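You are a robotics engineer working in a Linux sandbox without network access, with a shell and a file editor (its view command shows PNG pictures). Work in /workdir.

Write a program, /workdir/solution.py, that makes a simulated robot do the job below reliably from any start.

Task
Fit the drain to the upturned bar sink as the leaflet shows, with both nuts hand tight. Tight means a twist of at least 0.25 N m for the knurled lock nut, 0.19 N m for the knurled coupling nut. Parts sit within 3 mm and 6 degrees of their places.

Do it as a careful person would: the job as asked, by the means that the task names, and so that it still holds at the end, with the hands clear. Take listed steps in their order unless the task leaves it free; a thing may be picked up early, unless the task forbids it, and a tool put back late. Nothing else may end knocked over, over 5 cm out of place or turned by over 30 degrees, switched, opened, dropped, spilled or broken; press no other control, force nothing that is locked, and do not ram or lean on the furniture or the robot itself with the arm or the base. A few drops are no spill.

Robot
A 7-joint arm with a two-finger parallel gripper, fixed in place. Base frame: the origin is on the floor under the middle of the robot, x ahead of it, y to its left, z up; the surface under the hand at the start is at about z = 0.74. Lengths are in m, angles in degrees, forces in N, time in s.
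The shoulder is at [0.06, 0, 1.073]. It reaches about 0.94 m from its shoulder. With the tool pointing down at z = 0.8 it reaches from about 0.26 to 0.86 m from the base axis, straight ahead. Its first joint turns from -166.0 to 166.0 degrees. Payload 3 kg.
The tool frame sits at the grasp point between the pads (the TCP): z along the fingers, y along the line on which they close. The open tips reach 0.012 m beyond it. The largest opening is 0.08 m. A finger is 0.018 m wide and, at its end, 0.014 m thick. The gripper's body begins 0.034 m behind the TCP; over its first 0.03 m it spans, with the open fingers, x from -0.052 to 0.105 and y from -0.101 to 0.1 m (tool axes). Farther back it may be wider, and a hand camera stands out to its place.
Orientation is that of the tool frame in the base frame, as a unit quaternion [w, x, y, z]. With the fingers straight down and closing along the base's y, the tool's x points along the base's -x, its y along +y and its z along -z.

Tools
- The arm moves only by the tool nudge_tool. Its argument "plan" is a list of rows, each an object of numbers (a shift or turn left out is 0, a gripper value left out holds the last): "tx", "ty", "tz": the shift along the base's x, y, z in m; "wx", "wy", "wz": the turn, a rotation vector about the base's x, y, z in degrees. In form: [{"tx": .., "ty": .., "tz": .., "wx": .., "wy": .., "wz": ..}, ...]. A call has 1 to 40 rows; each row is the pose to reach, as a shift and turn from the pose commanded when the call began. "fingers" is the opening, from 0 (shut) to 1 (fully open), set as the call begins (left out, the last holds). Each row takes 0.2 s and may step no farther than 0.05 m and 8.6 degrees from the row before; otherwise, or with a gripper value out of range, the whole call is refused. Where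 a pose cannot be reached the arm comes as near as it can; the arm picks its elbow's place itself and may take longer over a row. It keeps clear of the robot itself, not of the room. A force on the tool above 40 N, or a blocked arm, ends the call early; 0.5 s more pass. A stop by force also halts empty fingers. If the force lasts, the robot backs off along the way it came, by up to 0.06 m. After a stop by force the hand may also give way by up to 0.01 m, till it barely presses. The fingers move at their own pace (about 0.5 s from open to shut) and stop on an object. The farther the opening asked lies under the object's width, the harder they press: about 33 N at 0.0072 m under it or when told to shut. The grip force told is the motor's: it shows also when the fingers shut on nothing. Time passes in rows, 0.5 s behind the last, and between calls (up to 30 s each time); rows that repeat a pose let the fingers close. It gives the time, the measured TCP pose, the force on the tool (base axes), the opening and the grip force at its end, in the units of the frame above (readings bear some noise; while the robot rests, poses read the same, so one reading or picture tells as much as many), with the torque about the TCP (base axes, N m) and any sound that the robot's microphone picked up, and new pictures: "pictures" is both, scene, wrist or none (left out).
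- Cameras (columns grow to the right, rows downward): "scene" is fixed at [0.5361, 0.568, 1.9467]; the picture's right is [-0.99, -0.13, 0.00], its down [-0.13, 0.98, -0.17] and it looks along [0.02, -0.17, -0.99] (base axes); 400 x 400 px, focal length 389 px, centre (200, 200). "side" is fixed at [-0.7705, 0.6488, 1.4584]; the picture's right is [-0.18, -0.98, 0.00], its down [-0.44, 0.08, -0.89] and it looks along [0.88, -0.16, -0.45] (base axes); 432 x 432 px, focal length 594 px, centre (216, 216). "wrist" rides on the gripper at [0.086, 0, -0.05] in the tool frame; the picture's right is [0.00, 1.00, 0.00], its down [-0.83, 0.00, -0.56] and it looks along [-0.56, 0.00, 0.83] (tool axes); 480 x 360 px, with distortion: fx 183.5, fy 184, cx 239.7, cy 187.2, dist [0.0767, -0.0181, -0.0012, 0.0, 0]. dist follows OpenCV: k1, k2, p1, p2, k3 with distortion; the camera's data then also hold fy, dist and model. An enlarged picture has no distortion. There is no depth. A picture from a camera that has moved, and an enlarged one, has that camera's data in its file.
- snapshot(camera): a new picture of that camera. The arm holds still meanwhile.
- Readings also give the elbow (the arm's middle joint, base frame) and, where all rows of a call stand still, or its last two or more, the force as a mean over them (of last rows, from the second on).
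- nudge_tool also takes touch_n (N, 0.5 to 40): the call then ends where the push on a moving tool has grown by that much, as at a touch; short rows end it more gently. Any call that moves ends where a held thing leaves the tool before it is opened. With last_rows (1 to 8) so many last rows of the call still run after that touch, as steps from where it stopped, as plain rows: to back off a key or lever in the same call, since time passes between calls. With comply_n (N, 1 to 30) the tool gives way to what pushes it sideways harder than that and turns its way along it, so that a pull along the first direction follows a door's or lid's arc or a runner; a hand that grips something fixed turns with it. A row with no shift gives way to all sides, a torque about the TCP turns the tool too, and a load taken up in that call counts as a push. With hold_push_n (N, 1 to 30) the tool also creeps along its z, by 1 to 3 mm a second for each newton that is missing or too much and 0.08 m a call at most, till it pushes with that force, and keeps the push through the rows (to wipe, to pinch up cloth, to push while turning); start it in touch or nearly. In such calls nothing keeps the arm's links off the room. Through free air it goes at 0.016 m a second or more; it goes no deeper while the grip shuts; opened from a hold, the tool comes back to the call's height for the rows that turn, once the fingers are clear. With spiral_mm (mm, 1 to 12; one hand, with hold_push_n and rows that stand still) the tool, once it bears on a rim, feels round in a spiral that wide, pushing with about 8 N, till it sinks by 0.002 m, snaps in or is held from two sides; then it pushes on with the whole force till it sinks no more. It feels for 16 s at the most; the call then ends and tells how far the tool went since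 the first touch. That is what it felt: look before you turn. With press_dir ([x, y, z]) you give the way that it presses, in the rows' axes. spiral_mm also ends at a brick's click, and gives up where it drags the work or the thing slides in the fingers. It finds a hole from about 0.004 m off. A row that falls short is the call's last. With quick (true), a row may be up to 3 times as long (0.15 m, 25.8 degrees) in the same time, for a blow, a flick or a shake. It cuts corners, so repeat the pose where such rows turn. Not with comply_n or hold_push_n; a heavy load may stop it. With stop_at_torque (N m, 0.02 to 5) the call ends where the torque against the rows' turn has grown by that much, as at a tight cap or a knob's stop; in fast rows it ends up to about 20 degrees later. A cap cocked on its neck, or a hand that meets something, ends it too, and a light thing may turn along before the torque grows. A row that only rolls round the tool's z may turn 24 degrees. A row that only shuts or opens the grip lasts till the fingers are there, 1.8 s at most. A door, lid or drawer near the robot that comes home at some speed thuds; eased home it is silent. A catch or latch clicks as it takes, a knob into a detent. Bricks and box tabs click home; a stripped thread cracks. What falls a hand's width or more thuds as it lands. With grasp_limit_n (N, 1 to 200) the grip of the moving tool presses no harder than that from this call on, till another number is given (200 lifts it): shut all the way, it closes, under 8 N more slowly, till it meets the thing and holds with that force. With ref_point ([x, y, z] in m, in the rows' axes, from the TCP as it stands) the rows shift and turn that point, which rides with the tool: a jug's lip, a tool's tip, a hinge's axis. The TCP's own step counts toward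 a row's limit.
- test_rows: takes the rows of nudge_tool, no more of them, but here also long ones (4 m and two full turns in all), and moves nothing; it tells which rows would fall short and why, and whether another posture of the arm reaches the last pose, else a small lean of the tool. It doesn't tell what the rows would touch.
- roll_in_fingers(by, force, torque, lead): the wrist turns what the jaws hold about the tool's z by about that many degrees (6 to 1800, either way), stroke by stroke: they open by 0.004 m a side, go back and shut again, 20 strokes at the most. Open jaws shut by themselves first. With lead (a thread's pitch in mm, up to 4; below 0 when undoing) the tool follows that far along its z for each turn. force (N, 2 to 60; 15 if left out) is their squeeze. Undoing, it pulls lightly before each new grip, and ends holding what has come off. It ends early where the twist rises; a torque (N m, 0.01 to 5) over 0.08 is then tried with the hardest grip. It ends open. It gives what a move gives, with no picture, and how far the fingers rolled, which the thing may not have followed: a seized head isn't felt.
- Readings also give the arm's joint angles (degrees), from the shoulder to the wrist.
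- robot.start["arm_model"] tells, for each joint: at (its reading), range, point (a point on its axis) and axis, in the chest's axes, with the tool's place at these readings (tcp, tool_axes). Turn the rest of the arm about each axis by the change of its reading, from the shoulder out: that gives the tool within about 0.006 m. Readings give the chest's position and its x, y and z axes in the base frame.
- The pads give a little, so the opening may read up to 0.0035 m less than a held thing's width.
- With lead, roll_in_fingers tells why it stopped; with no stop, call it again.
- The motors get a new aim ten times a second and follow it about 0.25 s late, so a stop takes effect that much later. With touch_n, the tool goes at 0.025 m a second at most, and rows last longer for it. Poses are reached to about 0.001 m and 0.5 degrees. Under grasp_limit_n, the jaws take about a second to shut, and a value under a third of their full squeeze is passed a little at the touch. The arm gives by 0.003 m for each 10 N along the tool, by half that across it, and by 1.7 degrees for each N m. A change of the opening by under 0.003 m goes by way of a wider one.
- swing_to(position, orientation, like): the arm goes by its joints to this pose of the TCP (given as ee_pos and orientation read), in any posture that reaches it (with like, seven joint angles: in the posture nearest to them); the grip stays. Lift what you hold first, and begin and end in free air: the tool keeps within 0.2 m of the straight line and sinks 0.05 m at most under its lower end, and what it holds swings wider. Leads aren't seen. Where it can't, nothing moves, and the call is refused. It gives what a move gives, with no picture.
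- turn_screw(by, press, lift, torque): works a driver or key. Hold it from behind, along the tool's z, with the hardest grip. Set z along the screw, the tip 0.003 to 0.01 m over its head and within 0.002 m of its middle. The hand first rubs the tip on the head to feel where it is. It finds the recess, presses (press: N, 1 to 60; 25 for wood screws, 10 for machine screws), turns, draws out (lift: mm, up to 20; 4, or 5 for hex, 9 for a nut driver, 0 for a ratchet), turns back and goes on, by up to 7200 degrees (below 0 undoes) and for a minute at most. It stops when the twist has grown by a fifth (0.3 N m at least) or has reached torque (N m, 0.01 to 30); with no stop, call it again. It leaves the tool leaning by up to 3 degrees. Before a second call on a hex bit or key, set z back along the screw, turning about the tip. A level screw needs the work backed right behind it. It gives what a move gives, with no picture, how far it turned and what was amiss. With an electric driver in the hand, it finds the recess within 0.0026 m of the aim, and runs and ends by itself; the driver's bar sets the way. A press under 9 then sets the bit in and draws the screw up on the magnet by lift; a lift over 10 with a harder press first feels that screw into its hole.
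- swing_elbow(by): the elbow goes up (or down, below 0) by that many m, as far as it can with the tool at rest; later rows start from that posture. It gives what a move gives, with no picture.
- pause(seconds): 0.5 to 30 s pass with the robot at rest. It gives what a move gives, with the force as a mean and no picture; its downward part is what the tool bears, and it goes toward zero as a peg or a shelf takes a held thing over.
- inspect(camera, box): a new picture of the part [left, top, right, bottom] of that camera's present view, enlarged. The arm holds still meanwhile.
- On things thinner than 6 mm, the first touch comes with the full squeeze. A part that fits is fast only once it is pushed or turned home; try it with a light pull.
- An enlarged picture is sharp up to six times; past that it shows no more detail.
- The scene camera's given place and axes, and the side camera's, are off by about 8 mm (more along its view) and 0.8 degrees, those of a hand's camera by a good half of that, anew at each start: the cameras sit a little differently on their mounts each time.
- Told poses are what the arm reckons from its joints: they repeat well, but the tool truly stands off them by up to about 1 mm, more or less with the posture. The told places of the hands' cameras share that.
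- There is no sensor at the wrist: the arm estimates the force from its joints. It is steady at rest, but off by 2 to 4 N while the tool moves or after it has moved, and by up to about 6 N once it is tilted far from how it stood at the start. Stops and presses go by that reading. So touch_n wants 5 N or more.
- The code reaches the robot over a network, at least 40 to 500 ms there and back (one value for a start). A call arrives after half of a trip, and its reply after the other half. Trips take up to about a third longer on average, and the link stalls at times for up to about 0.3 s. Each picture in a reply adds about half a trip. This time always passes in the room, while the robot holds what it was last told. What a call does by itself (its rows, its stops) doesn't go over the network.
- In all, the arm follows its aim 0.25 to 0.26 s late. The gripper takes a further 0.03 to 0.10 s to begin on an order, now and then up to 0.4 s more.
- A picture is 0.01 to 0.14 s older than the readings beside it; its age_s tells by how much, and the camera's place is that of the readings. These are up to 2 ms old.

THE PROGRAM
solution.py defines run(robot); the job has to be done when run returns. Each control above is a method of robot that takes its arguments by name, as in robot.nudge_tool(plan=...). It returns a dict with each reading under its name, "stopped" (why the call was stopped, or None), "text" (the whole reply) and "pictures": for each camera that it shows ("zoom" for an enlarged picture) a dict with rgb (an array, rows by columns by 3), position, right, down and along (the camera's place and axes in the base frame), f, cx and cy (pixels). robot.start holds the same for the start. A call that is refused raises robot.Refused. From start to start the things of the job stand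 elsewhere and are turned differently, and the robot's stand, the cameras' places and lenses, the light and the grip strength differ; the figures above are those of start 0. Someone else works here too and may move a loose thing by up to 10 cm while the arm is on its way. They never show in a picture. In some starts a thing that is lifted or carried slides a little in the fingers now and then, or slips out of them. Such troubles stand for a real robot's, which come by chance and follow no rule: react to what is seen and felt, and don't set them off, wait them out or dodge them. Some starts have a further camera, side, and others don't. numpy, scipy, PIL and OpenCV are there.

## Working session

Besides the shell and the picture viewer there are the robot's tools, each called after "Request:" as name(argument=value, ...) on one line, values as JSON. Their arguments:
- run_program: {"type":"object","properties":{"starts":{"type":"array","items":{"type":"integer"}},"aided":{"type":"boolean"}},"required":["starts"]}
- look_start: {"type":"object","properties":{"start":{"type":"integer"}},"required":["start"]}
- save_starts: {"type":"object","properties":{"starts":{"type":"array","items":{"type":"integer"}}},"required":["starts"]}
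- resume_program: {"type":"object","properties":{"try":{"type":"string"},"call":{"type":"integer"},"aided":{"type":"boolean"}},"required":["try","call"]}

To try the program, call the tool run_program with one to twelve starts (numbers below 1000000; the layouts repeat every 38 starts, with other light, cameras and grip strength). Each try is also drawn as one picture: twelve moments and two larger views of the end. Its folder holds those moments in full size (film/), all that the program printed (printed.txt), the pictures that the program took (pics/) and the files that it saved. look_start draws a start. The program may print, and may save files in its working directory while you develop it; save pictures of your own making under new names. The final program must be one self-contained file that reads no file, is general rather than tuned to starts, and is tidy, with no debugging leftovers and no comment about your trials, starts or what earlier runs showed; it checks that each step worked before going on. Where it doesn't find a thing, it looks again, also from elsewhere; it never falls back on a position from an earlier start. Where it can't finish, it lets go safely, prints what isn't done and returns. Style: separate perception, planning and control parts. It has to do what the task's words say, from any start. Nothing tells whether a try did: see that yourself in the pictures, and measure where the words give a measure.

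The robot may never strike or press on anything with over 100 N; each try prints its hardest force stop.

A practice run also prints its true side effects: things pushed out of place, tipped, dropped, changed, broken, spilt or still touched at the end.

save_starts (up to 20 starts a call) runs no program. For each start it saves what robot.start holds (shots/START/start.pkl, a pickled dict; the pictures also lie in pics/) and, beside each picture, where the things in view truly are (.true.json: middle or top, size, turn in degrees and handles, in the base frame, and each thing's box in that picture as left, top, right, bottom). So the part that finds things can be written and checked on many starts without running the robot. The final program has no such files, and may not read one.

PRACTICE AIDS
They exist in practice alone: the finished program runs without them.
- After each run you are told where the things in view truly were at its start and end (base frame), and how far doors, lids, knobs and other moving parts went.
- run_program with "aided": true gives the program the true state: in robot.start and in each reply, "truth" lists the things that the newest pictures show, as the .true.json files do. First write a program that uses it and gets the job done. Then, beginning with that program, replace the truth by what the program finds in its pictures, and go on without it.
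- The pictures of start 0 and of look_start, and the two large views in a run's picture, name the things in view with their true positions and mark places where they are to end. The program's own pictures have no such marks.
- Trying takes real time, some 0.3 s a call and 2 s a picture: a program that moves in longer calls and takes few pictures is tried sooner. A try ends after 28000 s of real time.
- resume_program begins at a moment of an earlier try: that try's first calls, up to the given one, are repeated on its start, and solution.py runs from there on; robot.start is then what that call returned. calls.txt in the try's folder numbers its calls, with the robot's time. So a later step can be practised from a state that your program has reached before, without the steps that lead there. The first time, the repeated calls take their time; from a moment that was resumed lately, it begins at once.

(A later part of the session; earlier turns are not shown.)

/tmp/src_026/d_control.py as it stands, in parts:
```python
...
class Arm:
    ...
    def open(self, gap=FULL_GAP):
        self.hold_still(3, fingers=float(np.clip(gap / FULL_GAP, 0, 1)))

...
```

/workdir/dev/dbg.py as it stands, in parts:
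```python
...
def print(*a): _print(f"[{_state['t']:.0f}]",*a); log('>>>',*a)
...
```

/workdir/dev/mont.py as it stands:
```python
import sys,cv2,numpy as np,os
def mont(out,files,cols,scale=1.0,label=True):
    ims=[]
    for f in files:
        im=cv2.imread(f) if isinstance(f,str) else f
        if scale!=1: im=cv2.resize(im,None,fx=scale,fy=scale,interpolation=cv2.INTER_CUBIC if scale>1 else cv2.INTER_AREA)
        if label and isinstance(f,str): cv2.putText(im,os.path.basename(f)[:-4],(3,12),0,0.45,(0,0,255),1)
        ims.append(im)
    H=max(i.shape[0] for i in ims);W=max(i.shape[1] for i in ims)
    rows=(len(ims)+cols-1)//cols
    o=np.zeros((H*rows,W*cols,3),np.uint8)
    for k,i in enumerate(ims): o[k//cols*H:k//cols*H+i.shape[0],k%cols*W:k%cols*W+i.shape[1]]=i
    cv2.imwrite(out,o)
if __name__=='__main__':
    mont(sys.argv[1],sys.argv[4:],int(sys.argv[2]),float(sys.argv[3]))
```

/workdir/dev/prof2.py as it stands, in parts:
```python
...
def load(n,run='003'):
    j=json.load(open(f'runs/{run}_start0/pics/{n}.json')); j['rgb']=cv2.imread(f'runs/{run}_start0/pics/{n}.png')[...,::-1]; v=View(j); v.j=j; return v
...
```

```bash
cd /workdir && cat src/e_job.py
```

```text
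# ======================================================================================
# The job
# ======================================================================================

class Fitter:
    """Takes the steps of the leaflet, and checks each before the next."""
    TRIES = 12

    def __init__(self, robot):
        self.arm = Arm(robot)
        self.eye = Eye(robot, self.arm)
        self.scene = self.planner = None
        self.part = self.held = self.taken_at = None
        self.may_have_fallen = False
        self.blocked = []

    # ---- getting about ----

    def go(self, goal):
        """Takes the hand to the goal. Down among the parts it goes slowly, and stops at a touch."""
        points = hand_points(self.arm.gap)
        if self.held is not None:
            points = np.vstack([points, self.held.to_world(self.part.frame())])
        route = self.planner.route(self.arm.aim, goal, points)
        free = len(route)
        while free and route[free - 1].to_world(points)[:, 2].min() < self.scene.over_parts - 0.01:
            free -= 1
        if not (self.arm.follow(route[:free], 0.2 if self.held is None else 0.16, rest=2)
                and self.arm.follow(route[free:], 0.025, rest=2, touch_n=10)):
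            self.blocked.append(goal)
            raise Failure("the arm was stopped on its way")
        self.arm.make_up_miss()

    def look_from(self, hand):
        self.go(hand)
        self.arm.raise_elbow()
        if self.arm.gap < FULL_GAP - 2 * MM:
            self.arm.open()

    def look_at(self, part, poses, reach, fit=examine):
        frame = np.vstack([pose.to_world(part.frame(4 * MM + max(reach))) for pose in poses])
        return fit(self.eye.close_up(frame, self.scene.screens(part)), part, poses, reach)

    # ---- the sink ----

    def glimpse_sink(self):
        """The best sighting of the sink in whole pictures from where the hand is."""
        places = lattice((0.9, 0.9, 0), 0.12) + (TABLE_Z + SINK.BOARD_THICKNESS + SINK.HEIGHT) * UP
        places = places[np.abs(np.hypot(places[:, 0], places[:, 1]) - 0.6) < 0.32]
        return max((spot_sink(view, places[view.shows(places, 10)], 0.12) for view in self.eye.overviews()),
                   key=lambda sighting: sighting.score)

    def find_sink(self):
        """Looks for the sink from high up, from one place after another. Returns its pose."""
        planner = self.planner or Planner(self.arm.kinematics, None)
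        first = planner.bearing(self.arm.pose.p)
        for swing in (None, 0, -35, 35, -70, 70):
            if swing is not None:
                self.fly(planner, planner.from_polar([0.45, np.clip(first + swing, -120, 120), 1.15, 0, 0, 0]))
            glimpse = self.glimpse_sink()
            if glimpse.score < 0.35:
                continue
            guess = glimpse.pose
            self.fly(planner, planner.within_reach(Pose(guess.p + 0.2 * UP, hand_axes(planner.bearing(guess.p)))))
            seen = spot_sink(self.eye.close_up(guess.to_world(SINK.frame(0.12))), [guess.p], 0.08)
            if seen.score > 0.4:
                return seen.pose
        raise Failure("the sink is not to be seen")

    def fly(self, planner, goal):
        """Goes to a pose that lies above everything on the table."""
        start = planner.within_reach(self.arm.aim.shifted(max(0.0, 1.08 - self.arm.aim.p[2]) * UP))
        if not self.arm.follow([start] + planner.between(start, goal), rest=2):
            raise Failure("the arm was stopped on its way")
        self.arm.raise_elbow()

    def measure_sink(self):
        """Finds the sink and learns from it how the hand camera sits on its mount."""
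        for _ in range(3):
            guess = self.find_sink()
            self.scene = Scene(guess)
            self.planner = Planner(self.arm.kinematics, self.scene)
            views = []
            for spin, lean, ahead, up in ((0, 0, 0.04, 0.1), (0, 28, -0.03, 0.08), (80, 0, 0, 0.05),
                                          (80, -20, 0.06, 0.08), (-70, 0, 0, 0.05), (0, 0, 0, 0.05)):
                yaw = self.planner.bearing(guess.p) + spin
                self.go(self.planner.within_reach(Pose(guess.p + up * UP + ahead * heading(yaw), hand_axes(yaw, lean))))
                views.append(self.eye.close_up(guess.to_world(SINK.frame(0.065))))
            mount, sink, misfit = calibrate(views, guess)
            if misfit < 0.8 and min(fit_score([view], SINK, sink) for view in views) > 0.25:
                self.eye.mount = mount
                self.scene = self.planner.scene = Scene(sink)
                return
        raise Failure("the sink could not be measured")

    def check_sink(self):
        """Measures the sink anew from close by. If it has gone, finds it again and returns False."""
        screens = self.scene.screens()[1:] + ([(self.part, self.arm.pose @ self.held)] if self.held is not None else [])
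        sink = self.scene.sink
        view = self.eye.close_up(sink.to_world(SINK.frame(0.06)), screens)
        seen = examine_sink(view, [sink.turned(turn(a * UP), sink.p) for a in (-4, -2, 0, 2, 4)], 6 * MM)
        self.scene.sink = seen.pose if seen.score > 0.25 else self.find_sink()
        return seen.score > 0.25

    # ---- finding parts ----

    def is_astray(self, part):
        return self.may_have_fallen and part is self.part

    def confirm(self, guess, reach):
        """Takes a close look at a part that seems to be there."""
        part, pose = guess.shape, guess.pose
        poses = [pose]
        if has_toppled(part, pose):
            poses += [pose.turned(turn(yaw * UP), pose.p) for yaw in (-10, -5, 5, 10)]
        elif part is not TAILPIECE:
            poses += leaning(Pose(pose.p, turn_onto(top_side(part, pose), UP) @ pose.R), [15])
        return self.look_at(part, poses, reach, examine_both_ways if self.is_astray(part) else examine)

    def scan(self, middle, half, height):
        """Looks over a square of the bench and notes the parts in it."""
        scene, screens = self.scene, self.scene.screens(TAILPIECE)
        middle = flat(middle) + scene.ground(middle) * UP
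        square = middle + lattice((half, half, 0), half / 2) @ scene.bench.R.T
        space = np.vstack([square, middle + 0.8 * (square - middle) + TAILPIECE.height * UP])
        self.look_from(self.planner.lookout(self.arm.aim, middle, height,
                                            lambda hand: self.eye.preview(hand, scene.screens()).shows(space).mean()))
        near, wide = self.eye.close_up(square, screens), self.eye.close_up(space, screens)
        known = [seen for part, seen in scene.loose.items() if wide.holds(part, seen.pose)]
        guesses = [Sighting(seen.shape, seen.pose, 1.0) for seen in known]
        for part in [part for part in PARTS if part not in scene.fitted] + [HOLDER]:
            view, floor = wide if part is TAILPIECE else near, scene.floor(middle, half, self.is_astray(part))
            guesses += spot_part(view, part, floor[view.shows(floor, -20)], Scene.TILE, scene.ground, self.is_astray(part))
        found = []
        for guess in sorted(guesses, key=lambda guess: -guess.score):
            if guess.score > LEAST_SCORE and not any(clash(guess, seen) and seen.score > SURE_SCORE for seen in found):
                found.append(self.confirm(guess, (6 * MM, 6 * MM, 4 * MM)))
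        for seen in known:
            del scene.loose[seen.shape]
        for seen in sorted(found, key=lambda seen: seen.score):
            if seen.score > FAIR_SCORE and seen.score > min(SURE_SCORE, scene.loose.get(seen.shape, seen).score - 0.01):
                scene.note(seen)

    def survey(self, part):
        """Looks the bench over, piece by piece, till the part shows."""
        places = [(-0.3, 0), (0.3, 0)]
        if self.may_have_fallen:
            places += [(0, 0), (0, -0.17), (-0.25, 0.22), (0.1, 0.15), (-0.5, -0.1)]
        first = self.taken_at or self.arm.pose
        for middle in sorted(self.scene.bench.to_world([(u, v, 0) for u, v in places]), key=lambda p: apart(p, first.p)):
            try:
                self.scan(middle, 0.2, 0.3)
            except NoWay:
                continue
            if part in self.scene.loose and self.scene.loose[part].score > SURE_SCORE:
                return

    def locate(self, part):
        """Makes sure where the part lies and what lies round it. Returns whether it was found."""
        loose = lambda: self.scene.loose.get(part)
        for look in range(3):
            if not loose():
                self.survey(part)
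            if not loose():
                if self.may_have_fallen:
                    break
                self.may_have_fallen = True
            elif look < 2:
                place = loose().pose.p
                self.scan(place, 0.13, 0.19)
                if loose() and apart(loose().pose.p, place) < 0.06:
                    break
        return part in self.scene.loose

    # ---- taking parts ----

    def approach(self, part):
        """Brings the open fingers over the part and measures it from there. Returns the grasp."""
        seen = self.scene.loose[part]
        grasp = self.planner.grasp(self.arm.aim, part, seen.pose, self.blocked)
        for _ in range(4):
            self.go(grasp.hover)
            seen = self.confirm(seen, (9 * MM, 9 * MM, 6 * MM))
            if seen.score < 0.33:
                del self.scene.loose[part]
                raise Failure("it is not where it seemed to be")
            self.scene.note(seen)
            grasp = self.planner.grasp(self.arm.aim, part, seen.pose, self.blocked)
            if (np.linalg.norm(grasp.hover.p - self.arm.aim.p) < 5 * MM
                    and np.linalg.norm(rotvec_of(grasp.hover.R @ self.arm.aim.R.T)) < 8):
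                break
        self.go(grasp.hover)
        return grasp

    def pick(self, part):
        handling = HANDLING[part]
        grasp = self.approach(part)
        self.arm.open(grasp.opening)
        self.arm.follow([grasp.pose], 0.012 if part in THIN_RINGS else 0.025, rest=1, touch_n=6)
        if self.arm.pose.p[2] - grasp.pose.p[2] > 2.5 * MM - min(handling.toe, 0):
            self.blocked.append(grasp.pose)
            raise Failure("the fingers met something on the way down")
        self.arm.grip(handling.force)
        if not 0.6 * grasp.width < self.arm.gap < grasp.opening - MM:
            self.arm.open(grasp.opening)
            raise Failure("the fingers did not close on it")
        self.held, self.taken_at = self.arm.pose.inverse() @ self.scene.loose.pop(part).pose, self.arm.pose
        if has_toppled(part, self.arm.pose @ self.held):
            self.held = self.held.turned(turn_onto(self.held.axis, self.held.axis * [1, 0, 1]), np.zeros(3))
        if not self.arm.follow([grasp.hover], 0.025, touch_n=15):
            raise Failure("it does not come up")

    def draw_in(self, part):
        """Slides a ring that lies out of reach, or too near other things, along the board with one finger."""
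        for _ in range(2):
            over, inside, *slide = self.planner.drawing_in(part, self.scene.loose[part].pose)
            self.look_from(over)
            seen = self.confirm(self.scene.loose[part], (9 * MM, 9 * MM, 4 * MM))
            if seen.score > FAIR_SCORE:
                self.scene.note(seen)
        self.arm.follow([inside], 0.025, touch_n=6)
        self.arm.follow([step.shifted((self.arm.aim.p[2] - inside.p[2]) * UP) for step in slide], 0.025, touch_n=10)
        self.scene.loose[part].pose.p += flat(self.arm.pose.p - inside.p)
        self.arm.shift(0.04 * UP, touch_n=20)

    def check_hold(self):
        """Measures how the part sits in the fingers."""
        hand, part = self.arm.pose, self.part
        if self.arm.gap < 0.5 * HANDLING[part].width:
            raise Slip("it is no longer in the fingers")
        pose = hand @ self.held
        for swings, reach in (((0, -8, 8), 4 * MM), (range(-40, 41, 10), 12 * MM)):
            seen = self.look_at(part, [pose.turned(turn(a * hand.R[:, 1]), pose.p) for a in swings], [reach] * 3)
            if seen.fit > 0.42:
                break
        if seen.fit < 0.25:
            raise Failure("it cannot be made out in the fingers")
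        self.held = hand.inverse() @ seen.pose

    def set_down(self, hand):
        """Lowers the held part till it stands, with the hand at about that pose, and lets go."""
        self.go(hand.shifted(0.02 * UP))
        self.arm.shift(-0.022 * UP, 0.015, touch_n=7)
        self.release()

    def release(self):
        self.arm.open(self.arm.gap + 0.012)
        self.scene.note(Sighting(self.part, self.arm.pose @ self.held, 0.0))
        self.held = None

    def set_up(self, part):
        """Turns a part that has toppled toward upright, as far as one hold allows."""
        self.pick(part)
        self.check_hold()
        self.set_down(self.planner.setting_up(self.arm.aim, part, self.held, self.arm.gap))
        self.arm.shift(0.04 * UP, touch_n=20)

    def let_go(self):
        """After trouble: sets a held part back where it was taken, and lifts the hand clear."""
        if self.held is not None:
            self.may_have_fallen = True
            try:
                self.set_down(self.taken_at)
            except Slip:
                self.held = None
            except Failure:
                self.arm.shift((self.scene.board_z - self.arm.aim.p[2]) * UP, 0.025, touch_n=7)
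                self.release()
        self.arm.open(self.arm.gap + 6 * MM)
        if self.scene and self.planner.clearance([self.arm.pose], hand_points(self.arm.gap)) < 0.06:
            self.arm.shift(0.04 * UP, rest=2, touch_n=20)
        self.arm.resync()

    # ---- setting parts on the spud ----

    def aim_point(self, part, foot):
        """Where the part's middle has to be, with its foot that high, to pass what it goes over."""
        point = self.scene.on_axis(part, foot).p
        if part is COUPLING_NUT:
            point[:2] = (self.scene.sink @ self.scene.fitted[TAILPIECE]).to_world(TAILPIECE.height / 2 * UP)[:2]
        return point

    def align(self, part):
        """Brings the held part upright over the spud, by sight of both."""
        foot = HANDLING[part].entry + (0.045 if part is COUPLING_NUT else 0.011)
        for _ in range(5):
            axes = self.planner.placing(self.arm.aim, part, self.held, self.arm.gap)
            self.go(self.planner.presenting(part, self.held, axes, self.aim_point(part, foot)))
            self.check_hold()
            if not self.check_sink():
                continue
            if part is COUPLING_NUT:
                self.check_tailpiece()
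            goal = self.planner.presenting(part, self.held, self.arm.pose.R, self.aim_point(part, foot))
            if apart(goal.p, self.arm.pose.p) < 2 * MM and np.linalg.norm(rotvec_of(goal.R @ self.arm.pose.R.T)) < 3:
                return goal
        raise Failure("it could not be lined up with the spud")

    def check_tailpiece(self):
        pose = self.scene.sink @ self.scene.fitted[TAILPIECE]
        screens = self.scene.screens(TAILPIECE) + ([(self.part, self.arm.pose @ self.held)] if self.held is not None else [])
        seen = examine(self.eye.close_up(pose.to_world(TAILPIECE.frame(6 * MM)), screens), TAILPIECE, [pose], [2 * MM] * 3)
        if seen.fit < 0.25:
            raise Failure("the tailpiece is not to be seen on the spud")
        self.scene.note_fitted(TAILPIECE, seen.pose)

    def lower(self, part, over):
        """Lowers the part from the pose over the spud. Returns whether it went on."""
        handling = HANDLING[part]
        start = over.shifted((handling.entry + 6 * MM - self.scene.foot(part, over @ self.held)) * UP)
        lowest = self.planner.lowest_foot(part, self.held, over.R, self.arm.gap)
        if lowest > handling.entry + 5 * MM:
            start = over
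        self.arm.settle(start, 0.2 * MM)
        self.arm.shift((lowest - self.scene.foot(part, self.arm.aim @ self.held)) * UP, 0.012, rest=1, touch_n=6)
        foot = self.scene.foot(part, self.arm.pose @ self.held)
        if foot < max(lowest, handling.seat) + 3 * MM or (part in WIDE_RINGS and foot < -0.015):
            return True
        self.arm.shift(0.015 * UP)
        return False

    def place(self, part):
        for attempt in range(6):
            offset = 0.6 * MM * heading(90 * attempt) * (attempt > 1)
            if self.lower(part, self.align(part).shifted(offset)):
                break
        else:
            raise Failure("it does not go on")
        self.release()
        self.arm.shift(0.015 * UP, 0.03)

    def look_at_seat(self, part, seat):
        """Looks at the part on the spud, where its foot is to be at the seat."""
        top = max(HANDLING[part].entry, seat + part.height, 0.0)
        axes = hand_axes(self.planner.bearing(self.scene.sink.p) + np.clip(self.planner.spin(self.arm.aim), -60, 120))
        for _ in range(2):
            self.look_from(Pose(self.scene.sink.p + (top + 0.035) * UP, axes))
            if self.check_sink():
                break
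        seen = self.look_at(part, [self.scene.on_axis(part, seat)], (1.5 * MM, 1.5 * MM, 2.5 * MM))
        if seen.score < 0.65 or not self.sits(seen, seat):
            tips = [3, 6] if part is TAILPIECE else [7, 14, 22]
            other = self.look_at(part, leaning(self.scene.on_axis(part, seat + 0.014), tips), (4 * MM, 4 * MM, 0.016))
            seen = max(seen, other, key=lambda sighting: sighting.score)
        return seen

    def sits(self, seen, seat):
        part, pose = seen.shape, seen.pose
        return (seen.score > 0.47 and abs(self.scene.foot(part, pose) - seat) < 2.2 * MM
                and apart(pose.p, self.scene.sink.p) < 2.5 * MM and tilt(part, pose) < 4.5)

    def press_down(self, part, pose):
        way = self.planner.pressing(part, pose, 0.07)
        self.go(way[0])
        self.arm.open(0.07)
        self.arm.settle(way[0])
        self.arm.follow(way[1:], 0.012, rest=1, touch_n=10)

    def seat(self, part):
        """Returns whether the part sits in its place. A thin ring that hangs on the spud is pushed down."""
        seat = HANDLING[part].seat
        self.scene.loose.pop(part, None)
        for _ in range(5):
            seen = self.look_at_seat(part, seat)
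            if self.sits(seen, seat):
                self.scene.note_fitted(part, seen.pose)
                return True
            if seen.score < LEAST_SCORE or part not in THIN_RINGS:
                break
            self.press_down(part, seen.pose)
        self.may_have_fallen = True
        if seen.score > FAIR_SCORE:
            self.scene.note(seen)
        return False

    def bring(self, part):
        """One attempt at getting the part to its place. Returns whether it sits there."""
        found = self.locate(part)
        if not found or apart(self.scene.loose[part].pose.p, self.scene.sink.p) < 0.015:
            if self.seat(part):
                return True
            if part not in self.scene.loose:
                raise Failure("it is not to be seen")
        if has_toppled(part, self.scene.loose[part].pose):
            self.set_up(part)
            return False
        try:
            self.pick(part)
        except NoWay:
            if part not in WIDE_RINGS:
                raise
            self.draw_in(part)
            return False
        self.place(part)
        return self.seat(part)

    def fit(self, part):
        self.part, self.taken_at, self.blocked, self.may_have_fallen = part, None, [], False
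        for _ in range(self.TRIES):
            try:
                if self.bring(part):
                    return
            except Failure as trouble:
                print(f"The {part.name}: {trouble}.")
                if isinstance(trouble, Slip):
                    self.held, self.may_have_fallen = None, True
                self.let_go()
        raise Failure(f"the {part.name} could not be fitted")

    # ---- tightening ----

    def grip_nut(self, force):
        self.arm.grip(force)
        if abs(self.arm.gap - HANDLING[self.part].width) > 6 * MM:
            self.arm.open(HANDLING[self.part].width + 0.012)
            raise Failure("the fingers did not close on the nut")

    def try_twist(self, hand_at):
        """Turns the nut with the hardest grip, which slips round on the knurl of a tight one. Returns the twist.

        The arm's reading has a bias, so the twist is what the highest readings lie above the one with open fingers.
        """
        self.grip_nut(33)
        readings = []
        for angle in np.linspace(0, TRIAL_STROKE, 11)[1:]:
            self.arm.follow([hand_at(angle)], rest=1)
            readings.append(self.arm.twist)
        self.arm.open(HANDLING[self.part].width + 0.012)
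        return np.mean(sorted(readings)[-3:]) - self.arm.mean_twist(2)

    def turn_home(self, part):
        """Works the nut like a ratchet, with a light grip till it is down. Returns the twist that it then took twice."""
        nut = (self.scene.sink @ self.scene.fitted[part]).p
        first, last = self.planner.stroke(part, nut)
        opening, turned, twists = HANDLING[part].width + 0.012, 35, []

        def hand_at(angle, back=0.0):
            return self.planner.on_nut(part, nut + PITCH * first / 360 * UP, first + angle, back)

        def swing_back():
            self.arm.follow([hand_at(angle) for angle in np.linspace(turned, 0, 10)], rest=2)

        def angle_to_go():
            return 360 * (self.scene.foot(part, upright(nut)) - TIGHT_SEAT[part]) / PITCH

        self.go(hand_at(turned, 0.065))
        self.arm.open(opening)
        if not self.arm.follow([hand_at(turned)], 0.025, touch_n=10):
            raise Failure("the fingers met something beside the nut")
        for count in range(32):
            swing_back()
            seen = self.look_at(part, [upright(nut)], (5 * MM, 5 * MM, 2.5 * MM))
            if seen.fit < 0.25:
                raise Failure("the nut is not to be seen between the fingers")
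            nut = nut + (seen.pose.p - nut) * (1.0 if apart(seen.pose.p, nut) > 2 * MM else 0.6 * UP)
            self.arm.settle(hand_at(0), 0.6 * MM)
            if not twists:
                self.grip_nut(15)
                turned = min(max(angle_to_go(), 70), last - first)
                self.arm.follow([hand_at(angle) for angle in np.linspace(0, turned, int(turned / 5) + 1)[1:]], spin=30)
                self.arm.open(opening)
                nut = nut - PITCH * turned / 360 * UP
                if count < 18 and angle_to_go() > 80:
                    continue
                swing_back()
            twist, turned = self.try_twist(hand_at), TRIAL_STROKE
            twists = twists + [twist] if twist > 1.4 * TIGHT_TWIST[part] else []
            if len(twists) == 2:
                self.arm.follow([hand_at(turned, 0.065)], 0.05)
                return np.mean(twists)
        raise Failure("it does not get tight")

    def tighten(self, part):
        """Returns the twist that the nut has taken, once it is also seen to be all the way down."""
        for _ in range(3):
            twist = None
            try:
                twist = self.turn_home(part)
            except Failure as trouble:
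                print(f"The {part.name}: {trouble}.")
                self.let_go()
            seen = self.look_at_seat(part, TIGHT_SEAT[part])
            if seen.score > FAIR_SCORE:
                self.scene.note_fitted(part, seen.pose)
            if twist and self.sits(seen, TIGHT_SEAT[part]):
                return twist
        raise Failure(f"the {part.name} could not be tightened")

    def work(self, to_do):
        """Takes the steps in their order, and strikes each off the list when it is done."""
        self.measure_sink()
        while to_do:
            step, part = to_do[0]
            if step == "fit":
                self.fit(part)
                print(f"The {part.name} is in its place.")
            else:
                print(f"The {part.name} is tight: it took {self.tighten(part):.2f} N m.")
            del to_do[0]
        self.arm.shift(0.03 * UP)


def run(robot):
    to_do = [(step, part) for part in PARTS for step in ("fit", "tighten") if step == "fit" or part in TIGHT_TWIST]
    fitter = Fitter(robot)
    try:
        fitter.work(to_do)
    except Failure as trouble:
        print(f"Stopped: {trouble}.")
        print("Not done:", ", ".join(f"{step} the {part.name}" for step, part in to_do))
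        with contextlib.suppress(Failure):
            fitter.let_go()
```

```bash
cd /workdir && ls runs | tail -20 && ls runs/031_start2 | head -20 && ls runs/031_start2/pics | head -8 && cat dev/lg.sh dev/lib.py && for s in 2 6 7 8; do echo == $s; grep -E "DROPPED|>>> (OK|FAILED)" runs/031_start$s/log.txt; done
```

```text
024_start7
025_start8
026_start1
026_start13
026_start32
026_start5
027_start13
028_start1
029_start1
029_start22
029_start24
029_start33
030_start1
030_start2
030_start6
030_start7
031_start2
031_start6
031_start7
031_start8
calls.txt
d001_genexpr.jpg
d002_genexpr.jpg
d003_find_sink.jpg
d004_confirm.jpg
d005_confirm.jpg
d006_confirm.jpg
d007_confirm.jpg
d008_confirm.jpg
d009_confirm.jpg
d010_confirm.jpg
d011_confirm.jpg
d012_confirm.jpg
d013_confirm.jpg
d014_confirm.jpg
d015_confirm.jpg
d016_confirm.jpg
d017_confirm.jpg
d018_confirm.jpg
d019_confirm.jpg
000_scene.json
000_scene.png
000_side.json
000_side.png
000_wrist.json
000_wrist.png
001_wrist.json
001_wrist.png
#!/bin/bash
# lg.sh run start from to : log lines between robot times
awk -v a=$3 -v b=$4 'match($0,/^   \[[0-9]+\]/){t=substr($0,5,RLENGTH-5)+0} t>=a && t<=b' /workdir/runs/$1_start$2/log.txt | sed -e "s/nudge //; s/; the commanded.*//; s/the force on the tool changed by as much as was asked/TOUCH/; s/'//g; s/grasp_limit_n/N/; s/ j3 -\?[0-9]* *$//" | cut -c1-${5:-170}
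import sys,glob,pickle,json,os
sys.path.insert(0,'/workdir/dev')
from mont import mont
for _f in sorted(glob.glob('/workdir/src/*.py')): exec(compile(open(_f).read(),_f,'exec'))
np.set_printoptions(precision=4,suppress=True,linewidth=200)
def draw(view,items,scale=1):
    im=cv2.resize(view.rgb[...,::-1],None,fx=scale,fy=scale,interpolation=cv2.INTER_CUBIC)
    for shape,pose in items:
        for p in visible_outline(view,shape,pose,2*MM)[1]: cv2.circle(im,tuple(np.round(((p+.5)*scale-.5)*8).astype(int)),5,(0,255,0),-1,cv2.LINE_AA,3)
    return im
def loadpic(path):
    j=json.load(open(path[:-4]+'.json')); j['rgb']=cv2.imread(path)[...,::-1].copy(); return j
def truth_of(s):
    t={}
    for f in glob.glob(f'/workdir/shots/{s}/pics/*.true.json'):
        for x in json.load(open(f))['things']: t[x['name']]=x
    if 'bar sink' not in t: t['bar sink']=dict(centre=list(np.array(t['rubber gasket']['centre'][:2])+[0.2263,-0.1273])+[0.828],yaw=-45)
    return t
def sink_of(s): return Pose(np.array([*truth_of(s)['bar sink']['centre'][:2],0.907]),turn(-45*UP))
def start_of(s): return pickle.load(open(f'/workdir/shots/{s}/start.pkl','rb'))
def load_data(s):
    d=pickle.load(open(f'/workdir/runs/018_start{s}/data.pkl','rb'))
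    d['mount']=Pose(*d['mount']); d['sink']=Pose(*d['sink']); return d
DS=[1,5,10,11,13,17,25,32,3,22,29,36]
== 2
DROPPED rubber gasket ([0.342, 0.583, 0.752], 3)
>>> OK rubber gasket
DROPPED fibre friction ring ([0.343, 0.614, 0.755], 10)
>>> FAILED fibre friction ring the fibre friction ring could not be fitted
DROPPED pressure ring ([0.474, 0.562, 0.863], 180)
>>> OK pressure ring
DROPPED knurled lock nut ([0.35, 0.72, 0.755], 0)
>>> OK knurled lock nut
DROPPED flanged washer ([0.654, 0.39, 0.758], 0)
>>> OK flanged washer
DROPPED chrome tailpiece ([0.638, 0.134, 0.794], 0)
>>> OK chrome tailpiece
DROPPED knurled coupling nut ([0.53, 0.484, 0.867], 0)
>>> FAILED knurled coupling nut the knurled coupling nut could not be fitted
== 6
DROPPED rubber gasket ([0.455, 0.414, 0.861], 0)
>>> FAILED rubber gasket the rubber gasket could not be fitted
DROPPED fibre friction ring ([0.248, 0.58, 0.75], 0)
>>> FAILED fibre friction ring the fibre friction ring could not be fitted
DROPPED pressure ring ([0.433, 0.615, 0.764], 21)
>>> FAILED pressure ring the pressure ring could not be fitted
DROPPED knurled lock nut ([0.485, 0.426, 0.883], 45)
>>> FAILED knurled lock nut the knurled lock nut could not be fitted
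DROPPED flanged washer ([0.608, 0.23, 0.758], 180)
>>> FAILED flanged washer the flanged washer could not be fitted
DROPPED chrome tailpiece ([0.657, 0.303, 0.794], 0)
>>> FAILED chrome tailpiece the chrome tailpiece could not be fitted
== 7
DROPPED rubber gasket ([0.216, 0.543, 0.752], 2)
>>> OK rubber gasket
DROPPED fibre friction ring ([0.319, 0.491, 0.862], 4)
>>> FAILED fibre friction ring the fibre friction ring could not be fitted
DROPPED pressure ring ([0.218, 0.731, 0.753], 0)
>>> OK pressure ring
DROPPED knurled lock nut ([0.308, 0.69, 0.755], 0)
>>> OK knurled lock nut
DROPPED flanged washer ([0.563, 0.306, 0.758], 0)
>>> OK flanged washer
DROPPED chrome tailpiece ([0.55, 0.411, 0.767], 93)
>>> FAILED chrome tailpiece the chrome tailpiece could not be fitted
== 8
DROPPED rubber gasket ([0.334, 0.442, 0.861], 180)
>>> FAILED rubber gasket the rubber gasket could not be fitted
DROPPED fibre friction ring ([0.303, 0.441, 0.862], 5)
>>> FAILED fibre friction ring the fibre friction ring could not be fitted
DROPPED pressure ring ([0.565, 0.56, 0.768], 90)
>>> FAILED pressure ring the pressure ring could not be fitted
DROPPED knurled lock nut ([0.36, 0.467, 0.868], 5)
>>> FAILED knurled lock nut the knurled lock nut could not be fitted
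DROPPED flanged washer ([0.453, 0.221, 0.758], 0)
>>> OK flanged washer
DROPPED chrome tailpiece ([0.675, 0.331, 0.761], 97)
>>> FAILED chrome tailpiece the chrome tailpiece could not be fitted
```

```bash
cd /workdir && cat dev/t8.py dev/t9.py dev/mont.py dev/resume.py | head -150; ls shots | head -50 | tr '\n' ' '; python3 - <<'E'
import pickle,numpy as np
for s in range(38):
    st=pickle.load(open(f'/workdir/shots/{s}/start.pkl','rb'))
    p=st['pictures']['scene']
    print(s,np.round(p['position'],2),np.round(p['along'],2),p['rgb'].shape,round(p['f']),list(st['pictures']))
E
```

```text
exec(open('/workdir/dev/lib.py').read())
import re
def run_views(run,s):
    log=open(f'/workdir/runs/{run}_start{s}/log.txt').read()
    m=re.search(r'mount \[(.*?)\] \[(.*?)\] sink \[(.*?)\]',log)
    a,b,c=[np.array(x.split(),float) for x in m.groups()]
    mount=Pose(a*MM,turn(b)); sink=Pose(c*MM,turn(-45*UP))
    out=[]
    for f in sorted(glob.glob(f'/workdir/runs/{run}_start{s}/pics/*_zoom.png'))[7:]:
        j=json.load(open(f[:-4]+'.json'))
        if j['f']<520 and j['position'][2]>0.93:
            v=View(loadpic(f),mount,[(SINK,sink)])
            hand=v.told@Pose(np.array([.086,0,-.05]),np.array([[0,1,0],[-.83,0,-.56],[-.56,0,.83]]).T).inverse()
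            v.screens+=[(b,hand) for b in finger_blocks(0.08)+[PALM]]
            out.append((f,v))
    return sink,out
if __name__=='__main__':
    ims=[]
    for s in (1,4,5,9,10,11,13,17,32):
        sink,vs=run_views('022',s); T=truth_of(s)
        if 'chrome tailpiece' not in T: continue
        pose=upright(T['chrome tailpiece']['centre']); n=0
        for f,v in vs:
            if v.shows(pose.to_world(TAILPIECE.frame())).mean()>.8 and n<3:
                xy=v.project(pose.p); h=int(v.scale(pose.p)*0.06)
                im=cv2.getRectSubPix(v.rgb[...,::-1].copy(),(2*h,2*h),tuple(map(float,xy)))
                im=cv2.resize(im,(200,200),interpolation=cv2.INTER_CUBIC); cv2.putText(im,f"{s} {os.path.basename(f)[:3]} {v.scale(pose.p)*MM:.1f}",(2,12),0,.45,(0,0,255)); ims.append(im); n+=1
    while len(ims)%7: ims.append(ims[0]*0)
    cv2.imwrite('dev/a.png',np.vstack([np.hstack(ims[i:i+7]) for i in range(0,len(ims),7)]))
exec(open('/workdir/dev/t8.py').read().split("if __name__")[0])
np.set_printoptions(precision=2)
def all_views(run,s):
    log=open(f'/workdir/runs/{run}_start{s}/log.txt').read()
    m=re.search(r'mount \[(.*?)\] \[(.*?)\] sink \[(.*?)\]',log)
    a,b,c=[np.array(x.split(),float) for x in m.groups()]
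    mount=Pose(a*MM,turn(b)); sink=Pose(c*MM,turn(-45*UP))
    for f in sorted(glob.glob(f'/workdir/runs/{run}_start{s}/pics/*_zoom.png'))[7:]:
        j=json.load(open(f[:-4]+'.json')); yield f,j,mount,sink
def mk(f,mount,sink):
    v=View(loadpic(f),mount,[(SINK,sink)])
    hand=v.told@Pose(np.array([.086,0,-.05]),np.array([[0,1,0],[-.83,0,-.56],[-.56,0,.83]]).T).inverse()
    v.screens+=[(b,hand) for b in finger_blocks(0.08)+[PALM]]; return v
def misfit(v,part,pose):
    m=match_edges(v,part,pose,3); n=len(visible_outline(v,part,pose,1.5*MM)[0]); g=np.abs(edge_gaps(v,pose,m))
    return (np.minimum(g,2.5).sum()+2.5*(n-len(g)))/n
if __name__=='__main__':
  for part in (WASHER,COUPLING_NUT,TAILPIECE,PRESSURE_RING,LOCK_NUT):
    print(part.name,end=': ')
    for s in (4,9,10,11,13,17,32):
        T=truth_of(s)
        if part.name not in T: continue
        pose=upright(T[part.name]['centre'])
        for f,j,mount,sink in all_views('022',s):
            if j['position'][2]<0.95 and apart(j['position'],pose.p)<0.11 and j['f']>330:
                v=mk(f,mount,sink)
                if not v.shows(pose.to_world(part.frame())).mean()>.9 or v.scale(pose.p)<2500: continue
                a=examine(v,part,[pose],[4*MM]*3); b=examine(v,part,[a.pose@Pose(np.zeros(3),turn([180,0,0]))],[2*MM]*3)
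                print(f"{s}: {a.fit:.2f}/{b.fit:.2f} ({misfit(v,part,a.pose):.2f}/{misfit(v,part,b.pose):.2f})",end='; '); break
    print()
  for s in (4,9,10,11,13,17,32):
    sink,vs=run_views('022',s); T=truth_of(s)
    if 'chrome tailpiece' not in T: continue
    pose=upright(T['chrome tailpiece']['centre'])
    for f,v in vs:
        if v.shows(pose.to_world(TAILPIECE.frame())).mean()>.95:
            a=examine(v,TAILPIECE,[pose],(5*MM,5*MM,0))
            pts=a.pose.to_world([r*MM*heading(k)+0.045*UP for r in (5,10) for k in range(0,360,30)])
            c=np.median(np.log(sample(v.rgb,v.project(pts))+8.0),axis=0)
            print(s,round(a.fit,2),np.array([c[0]-c[1],c[1]-c[2],c[1]-np.log(np.median(v.rgb[::4,::4])+8)]),end='; ')
import sys,cv2,numpy as np,os
def mont(out,files,cols,scale=1.0,label=True):
    ims=[]
    for f in files:
        im=cv2.imread(f) if isinstance(f,str) else f
        if scale!=1: im=cv2.resize(im,None,fx=scale,fy=scale,interpolation=cv2.INTER_CUBIC if scale>1 else cv2.INTER_AREA)
        if label and isinstance(f,str): cv2.putText(im,os.path.basename(f)[:-4],(3,12),0,0.45,(0,0,255),1)
        ims.append(im)
    H=max(i.shape[0] for i in ims);W=max(i.shape[1] for i in ims)
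    rows=(len(ims)+cols-1)//cols
    o=np.zeros((H*rows,W*cols,3),np.uint8)
    for k,i in enumerate(ims): o[k//cols*H:k//cols*H+i.shape[0],k%cols*W:k%cols*W+i.shape[1]]=i
    cv2.imwrite(out,o)
if __name__=='__main__':
    mont(sys.argv[1],sys.argv[4:],int(sys.argv[2]),float(sys.argv[3]))


# ---- development: resume helper ----
def revive(robot, mount, sink, fitted):
    f=Fitter(robot); f.eye.mount=Pose(np.array(mount[0])*MM,turn(mount[1]))
    f.scene=Scene(Pose(np.array(sink)*MM,turn(-45*UP))); f.planner=Planner(f.arm.kinematics,f.scene)
    for p in fitted: f.scene.note_fitted(p,f.scene.on_axis(p,TIGHT_SEAT.get(p,HANDLING[p].seat)))
    return f
0 1 10 11 12 13 14 15 16 17 18 19 2 20 21 22 23 24 25 26 27 28 29 3 30 31 32 33 34 35 36 37 4 5 6 7 8 9 0 [0.54 0.57 1.95] [ 0.02 -0.17 -0.99] (400, 400, 3) 389 ['scene', 'wrist', 'side']
1 [0.23 0.56 1.89] [ 0.18 -0.04 -0.98] (400, 400, 3) 374 ['scene', 'wrist', 'side']
2 [0.3  0.3  1.87] [ 0.16  0.09 -0.98] (400, 400, 3) 399 ['scene', 'wrist', 'side']
3 [0.09 0.04 1.87] [ 0.31  0.24 -0.92] (400, 400, 3) 399 ['scene', 'wrist', 'side']
4 [ 0.3  -0.06  2.14] [ 0.13  0.3  -0.94] (400, 400, 3) 550 ['scene', 'wrist', 'side']
5 [0.44 0.23 1.9 ] [ 0.04  0.21 -0.98] (400, 400, 3) 362 ['scene', 'wrist', 'side']
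6 [0.53 0.48 1.92] [ 0.01 -0.11 -0.99] (400, 400, 3) 344 ['scene', 'wrist', 'side']
7 [0.26 0.28 1.94] [ 0.09  0.06 -0.99] (400, 400, 3) 291 ['scene', 'wrist', 'side']
8 [0.4  0.33 1.91] [-0.03  0.04 -1.  ] (400, 400, 3) 371 ['scene', 'wrist', 'side']
9 [0.34 0.16 1.88] [ 0.06  0.3  -0.95] (400, 400, 3) 352 ['scene', 'wrist', 'side']
10 [0.06 0.44 1.84] [ 0.24 -0.11 -0.96] (400, 400, 3) 385 ['scene', 'wrist', 'side']
11 [0.21 0.35 1.87] [ 0.09  0.09 -0.99] (400, 400, 3) 389 ['scene', 'wrist', 'side']
12 [0.15 0.31 1.9 ] [ 0.3   0.11 -0.95] (400, 400, 3) 374 ['scene', 'wrist', 'side']
13 [ 0.42 -0.05  1.87] [-0.04  0.29 -0.95] (400, 400, 3) 323 ['scene', 'wrist', 'side']
14 [0.33 0.05 1.88] [ 0.05  0.17 -0.98] (400, 400, 3) 347 ['scene', 'wrist', 'side']
15 [0.56 0.19 1.85] [-0.02  0.22 -0.97] (400, 400, 3) 387 ['scene', 'wrist', 'side']
16 [0.27 0.16 1.82] [ 0.18  0.25 -0.95] (400, 400, 3) 394 ['scene', 'wrist', 'side']
17 [0.26 0.38 1.86] [ 0.19 -0.01 -0.98] (400, 400, 3) 346 ['scene', 'wrist', 'side']
18 [0.28 0.08 1.87] [ 0.09  0.22 -0.97] (400, 400, 3) 387 ['scene', 'wrist', 'side']
19 [0.24 0.17 1.92] [ 0.18  0.17 -0.97] (400, 400, 3) 387 ['scene', 'wrist', 'side']
20 [0.07 0.33 1.89] [ 0.3  -0.   -0.96] (400, 400, 3) 356 ['scene', 'wrist', 'side']
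21 [-0.07  0.42  1.88] [ 0.37 -0.09 -0.93] (400, 400, 3) 410 ['scene', 'wrist', 'side']
22 [0.42 0.35 1.86] [ 0.13  0.11 -0.98] (400, 400, 3) 384 ['scene', 'wrist', 'side']
23 [0.3  0.34 1.88] [ 0.06  0.02 -1.  ] (400, 400, 3) 348 ['scene', 'wrist', 'side']
24 [0.13 0.36 1.85] [ 0.39  0.09 -0.92] (400, 400, 3) 488 ['scene', 'wrist', 'side']
25 [0.43 0.17 1.88] [ 0.02  0.19 -0.98] (400, 400, 3) 344 ['scene', 'wrist', 'side']
26 [0.48 0.1  1.86] [-0.03  0.23 -0.97] (400, 400, 3) 346 ['scene', 'wrist', 'side']
27 [0.37 0.06 1.87] [ 0.02  0.31 -0.95] (400, 400, 3) 355 ['scene', 'wrist', 'side']
28 [0.24 0.52 1.84] [ 0.24 -0.14 -0.96] (400, 400, 3) 376 ['scene', 'wrist', 'side']
29 [0.16 0.26 1.89] [ 0.29  0.15 -0.95] (400, 400, 3) 382 ['scene', 'wrist', 'side']
30 [0.22 0.35 1.86] [ 0.15  0.1  -0.98] (400, 400, 3) 427 ['scene', 'wrist', 'side']
31 [0.4  0.12 1.79] [-0.09  0.3  -0.95] (400, 400, 3) 342 ['scene', 'wrist', 'side']
32 [0.18 0.37 1.89] [ 0.23  0.01 -0.97] (400, 400, 3) 380 ['scene', 'wrist', 'side']
33 [0.18 0.27 2.17] [ 0.23  0.17 -0.96] (400, 400, 3) 536 ['scene', 'wrist', 'side']
34 [0.2  0.56 1.85] [ 0.24 -0.1  -0.96] (400, 400, 3) 408 ['scene', 'wrist', 'side']
35 [0.14 0.26 1.88] [ 0.18  0.14 -0.97] (400, 400, 3) 447 ['scene', 'wrist', 'side']
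36 [0.32 0.09 1.89] [ 0.15  0.21 -0.97] (400, 400, 3) 416 ['scene', 'wrist', 'side']
37 [0.28 0.16 1.92] [ 0.09  0.13 -0.99] (400, 400, 3) 380 ['scene', 'wrist', 'side']
```

```bash
cd /workdir && ls runs/031_start2 | grep -v "^d[0-9]"; ls runs/031_start2/pics | grep scene.png | tr '\n' ' '; ls runs/031_start2/pics | wc -l; cat runs/031_start2/pics/050_zoom.json; tail -5 runs/031_start2/calls.txt; ls runs/031_start2/film
```

```text
calls.txt
film
film.png
log.txt
pics
printed.txt
solution.py
000_scene.png 002_scene.png 068_scene.png 148_scene.png 263_scene.png 439_scene.png 507_scene.png 564_scene.png 615_scene.png 690
{"position": [0.208, 0.5166, 0.9899], "right": [-0.9621, 0.2726, 0.0004], "down": [0.2256, 0.7953, 0.5627], "along": [0.1531, 0.5415, -0.8267], "f": 1105.8, "cx": 267.8, "cy": 376.5, "age_s": 0.055}630 1258.7 s inspect
631 1259.2 s inspect
632 1262.5 s inspect
633 1264.5 s nudge_tool
634 1267.4 s nudge_tool
00_0s.png
01_47s.png
02_81s.png
03_139s.png
04_231s.png
05_351s.png
06_473s.png
07_666s.png
08_807s.png
09_960s.png
10_1079s.png
11_1268s.png
```

```bash
cd /workdir && grep -n "DROPPED" runs/031_start2/log.txt; awk '/DROPPED knurled coupling/{f=1} f' runs/031_start2/log.txt | grep -v "^   \[" | head -70 | cut -c1-260
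```

```text
62:DROPPED rubber gasket ([0.342, 0.583, 0.752], 3)
156:DROPPED fibre friction ring ([0.343, 0.614, 0.755], 10)
316:DROPPED pressure ring ([0.474, 0.562, 0.863], 180)
533:DROPPED knurled lock nut ([0.35, 0.72, 0.755], 0)
618:DROPPED flanged washer ([0.654, 0.39, 0.758], 0)
690:DROPPED chrome tailpiece ([0.638, 0.134, 0.794], 0)
755:DROPPED knurled coupling nut ([0.53, 0.484, 0.867], 0)
DROPPED knurled coupling nut ([0.53, 0.484, 0.867], 0)
>>> The knurled coupling nut: forced drop.
  spot 5.5s sc 0.7 ling nut 0.77/0.8 [553.1 585.5 766.6] T91; ling nut 0.81/0.9 [536.2 602.  771.9] T90; ling nut 0.65/1.0 [852.9 485.9 766. ] T90; ling nut 0.63/0.9 [601.2 537.3 769.3] T91; ling nut 0.63/1.0 [834.4 491.5 764.5] T90; ling nut 0.64/1.0 [843.  4
  #198 confirm 0.2s scale 3.9: wooden holder fit 0.30 col 1.00 p[581.6 271.5 747. ] tilt 13.5
  #199 confirm 0.2s scale 2.6: knurled coupling nut fit 0.79 col 1.00 p[551.4 586.8 770.2] tilt 91.2 err[ 21.4 102.8 -96.8] ttilt 0
  scan 19.4s SCAN ion ring 0.68; ling nut 0.79
  spot 2.1s sc 2.0 ling nut 0.62/1.0 [530.1 483.8 867.4] T1; ling nut 0.59/1.0 [719.1 582.9 766.6] T90; ling nut 0.68/1.0 [529.7 611.  766.6] T90; ling nut 0.45/0.8 [578.6 427.9 772.4] T91; ling nut 0.67/1.0 [543.1 578.7 826.1] T93; ling nut 0.54/1.0 [617.2 52
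  #200 confirm 0.2s scale 4.0: knurled coupling nut fit 0.71 col 1.00 p[569.4 570.8 763.1] tilt 88.2 err[  39.4   86.8 -103.9] ttilt 0
  scan 11.9s SCAN ion ring 0.68; ling nut 0.71
>>> The knurled coupling nut: there is no way to take it.
  spot 2.5s sc 2.0 ling nut 0.62/1.0 [529.9 483.8 867.3] T1; ling nut 0.71/1.0 [528.5 611.5 766.1] T91; ling nut 0.72/1.0 [533.9 606.2 764.6] T91; ling nut 0.32/1.0 [530.2 483.8 867.3] T179; ling nut 0.41/1.0 [623.8 473.1 772.8] T93; ling nut 0.76/0.9 [573.8 4
  #201 confirm 0.2s scale 4.0: knurled coupling nut fit 0.79 col 1.00 p[579.1 560.2 761.5] tilt 92.9 err[  49.1   76.2 -105.5] ttilt 0
  scan 9.6s SCAN ion ring 0.68; ling nut 0.79
>>> The knurled coupling nut: there is no way to take it.
  spot 2.2s sc 2.1 ling nut 0.62/1.0 [529.5 483.7 867. ] T1; ling nut 0.41/1.0 [558.2 579.6 788.7] T89; ling nut 0.73/0.9 [519.1 619.3 766.9] T90; ling nut 0.76/1.0 [587.5 429.  760.7] T91; ling nut 0.77/1.0 [593.6 435.3 758.4] T91; ling nut 0.44/1.0 [553.1 56
  #202 confirm 0.2s scale 4.4: knurled coupling nut fit 0.84 col 1.00 p[585.9 553.  758. ] tilt 92.7 err[  55.9   69.  -109. ] ttilt 0
  scan 8.3s SCAN ion ring 0.68; ling nut 0.84
>>> The knurled coupling nut: there is no way to take it.
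  spot 2.3s sc 1.2 ling nut 0.65/0.9 [544.1 595.6 756.3] T90; ling nut 0.76/1.0 [586.3 427.4 760.5] T93; ling nut 0.58/1.0 [529.2 483.8 867.2] T1; ling nut 0.32/1.0 [567.1 569.7 789.8] T90; ling nut 0.52/0.9 [617.  434.6 775.3] T92; ling nut 0.62/1.0 [570.8 56
  #203 confirm 0.2s scale 4.3: knurled coupling nut fit 0.84 col 1.00 p[585.6 553.1 756.2] tilt 92.5 err[  55.6   69.1 -110.8] ttilt 0
  scan 8.8s SCAN ion ring 0.68; ling nut 0.84
>>> The knurled coupling nut: there is no way to take it.
  spot 2.6s sc 1.1 ling nut 0.67/1.0 [535.6 604.  760.7] T90; ling nut 0.59/1.0 [529.3 484.  867.2] T1; ling nut 0.65/1.0 [585.4 424.3 798.5] T93; ling nut 0.61/1.0 [584.7 555.4 758.6] T90; ling nut 0.51/0.9 [617.5 434.5 788.9] T93; ling nut 0.73/1.0 [597.  43
  #204 confirm 0.2s scale 4.3: knurled coupling nut fit 0.83 col 1.00 p[586.  552.8 756.2] tilt 92.2 err[  56.    68.8 -110.8] ttilt 0
  scan 10.6s SCAN ion ring 0.68; ling nut 0.83
>>> The knurled coupling nut: there is no way to take it.
  spot 2.5s sc 1.1 ling nut 0.69/1.0 [535.5 604.  760.8] T91; ling nut 0.59/1.0 [529.6 483.7 867.2] T1; ling nut 0.39/1.0 [545.9 590.6 789.1] T89; ling nut 0.75/1.0 [581.1 422.  758.3] T93; ling nut 0.51/0.9 [614.8 431.8 775.3] T92; ling nut 0.28/1.0 [730.1 56
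  #205 confirm 0.2s scale 4.3: knurled coupling nut fit 0.84 col 1.00 p[582.3 556.6 756.6] tilt 92.3 err[  52.3   72.6 -110.4] ttilt 0
  scan 9.5s SCAN ion ring 0.68; ling nut 0.84
>>> The knurled coupling nut: there is no way to take it.
  spot 2.4s sc 1.1 ling nut 0.67/0.9 [540.  599.5 755.6] T90; ling nut 0.71/1.0 [578.2 561.6 758.3] T91; ling nut 0.74/1.0 [574.1 415.7 757.8] T92; ling nut 0.61/1.0 [529.4 483.8 867.2] T1; ling nut 0.54/1.0 [568.3 548.7 809.6] T89; ling nut 0.76/1.0 [596.7 43
  #206 confirm 0.2s scale 4.3: knurled coupling nut fit 0.84 col 1.00 p[580.4 558.4 757.4] tilt 92.3 err[  50.4   74.4 -109.6] ttilt 0
  scan 9.5s SCAN ion ring 0.68; ling nut 0.84
>>> The knurled coupling nut: there is no way to take it.
  spot 2.1s sc 1.3 ling nut 0.34/1.0 [555.8 581.2 791.2] T90; ling nut 0.60/1.0 [529.5 483.9 867.1] T1; ling nut 0.69/0.9 [536.9 603.  758.5] T90; ling nut 0.73/1.0 [584.5 426.2 760.4] T91; ling nut 0.44/1.0 [553.  562.6 787.3] T89; ling nut 0.77/1.0 [593.8 43
  #207 confirm 0.2s scale 4.2: knurled coupling nut fit 0.85 col 1.00 p[573.5 565.5 756.3] tilt 92.6 err[  43.5   81.5 -110.7] ttilt 0
  scan 8.1s SCAN ion ring 0.68; ling nut 0.85
>>> The knurled coupling nut: there is no way to take it.
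  spot 2.3s sc 1.1 ling nut 0.68/1.0 [529.5 610.1 761.2] T91; ling nut 0.59/1.0 [529.8 483.7 866.8] T1; ling nut 0.48/1.0 [555.4 583.4 792.9] T89; ling nut 0.48/1.0 [617.4 460.5 768. ] T90; ling nut 0.47/1.0 [536.9 600.2 792.6] T90; ling nut 0.44/1.0 [561.1 55
  #208 confirm 0.2s scale 4.3: knurled coupling nut fit 0.84 col 1.00 p[567.9 571.  756.6] tilt 92.9 err[  37.9   87.  -110.4] ttilt 0
  scan 9.3s SCAN ion ring 0.68; ling nut 0.84
>>> The knurled coupling nut: there is no way to take it.
  spot 2.6s sc 2.0 ling nut 0.61/1.0 [530.1 483.9 867.2] T1; ling nut 0.73/1.0 [527.  612.9 764. ] T90; ling nut 0.30/1.0 [530.4 483.9 867.2] T179; ling nut 0.45/1.0 [621.4 469.9 770.8] T93; ling nut 0.74/1.0 [581.5 425.5 764.7] T90; ling nut 0.52/1.0 [618.2 5
  #209 confirm 0.2s scale 3.9: knurled coupling nut fit 0.79 col 1.00 p[565.  574.5 761.5] tilt 92.6 err[  35.    90.5 -105.5] ttilt 0
  scan 10.5s SCAN ion ring 0.68; ling nut 0.79
>>> The knurled coupling nut: there is no way to take it.
  spot 2.4s sc 2.0 ling nut 0.63/1.0 [530.  483.7 867.3] T1; ling nut 0.72/1.0 [524.2 615.7 768.4] T90; ling nut 0.68/1.0 [548.9 591.5 763.3] T90; ling nut 0.32/1.0 [530.2 483.7 867.2] T179; ling nut 0.53/1.0 [710.1 599.  767.5] T89; ling nut 0.78/1.0 [586.3 4
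  #210 confirm 0.2s scale 3.9: knurled coupling nut fit 0.80 col 1.00 p[575.8 563.6 762.8] tilt 92.8 err[  45.8   79.6 -104.2] ttilt 0
  scan 9.6s SCAN ion ring 0.68; ling nut 0.80
>>> The knurled coupling nut: there is no way to take it.
>>> FAILED knurled coupling nut the knurled coupling nut could not be fitted
real time 1644.158763408661
```

```bash
cd /workdir && python3 dev/mont.py dev/a.png 3 1 runs/031_start2/d199_confirm.jpg runs/031_start2/d200_confirm.jpg runs/031_start2/d203_confirm.jpg runs/031_start2/pics/616_zoom.png runs/031_start2/pics/620_zoom.png runs/031_start2/pics/615_scene.png
```

```text
[ WARN:0@0.048] global loadsave.cpp:275 findDecoder imread_('runs/031_start2/pics/616_zoom.png'): can't open/read file: check file path/integrity
Traceback (most recent call last):
  File "/workdir/dev/mont.py", line 15, in <module>
    mont(sys.argv[1],sys.argv[4:],int(sys.argv[2]),float(sys.argv[3]))
    ~~~~^^^^^^^^^^^^^^^^^^^^^^^^^^^^^^^^^^^^^^^^^^^^^^^^^^^^^^^^^^^^^^
  File "/workdir/dev/mont.py", line 9, in mont
    H=max(i.shape[0] for i in ims);W=max(i.shape[1] for i in ims)
  File "/workdir/dev/mont.py", line 9, in <genexpr>
    H=max(i.shape[0] for i in ims);W=max(i.shape[1] for i in ims)
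          ^^^^^^^
AttributeError: 'NoneType' object has no attribute 'shape'
```

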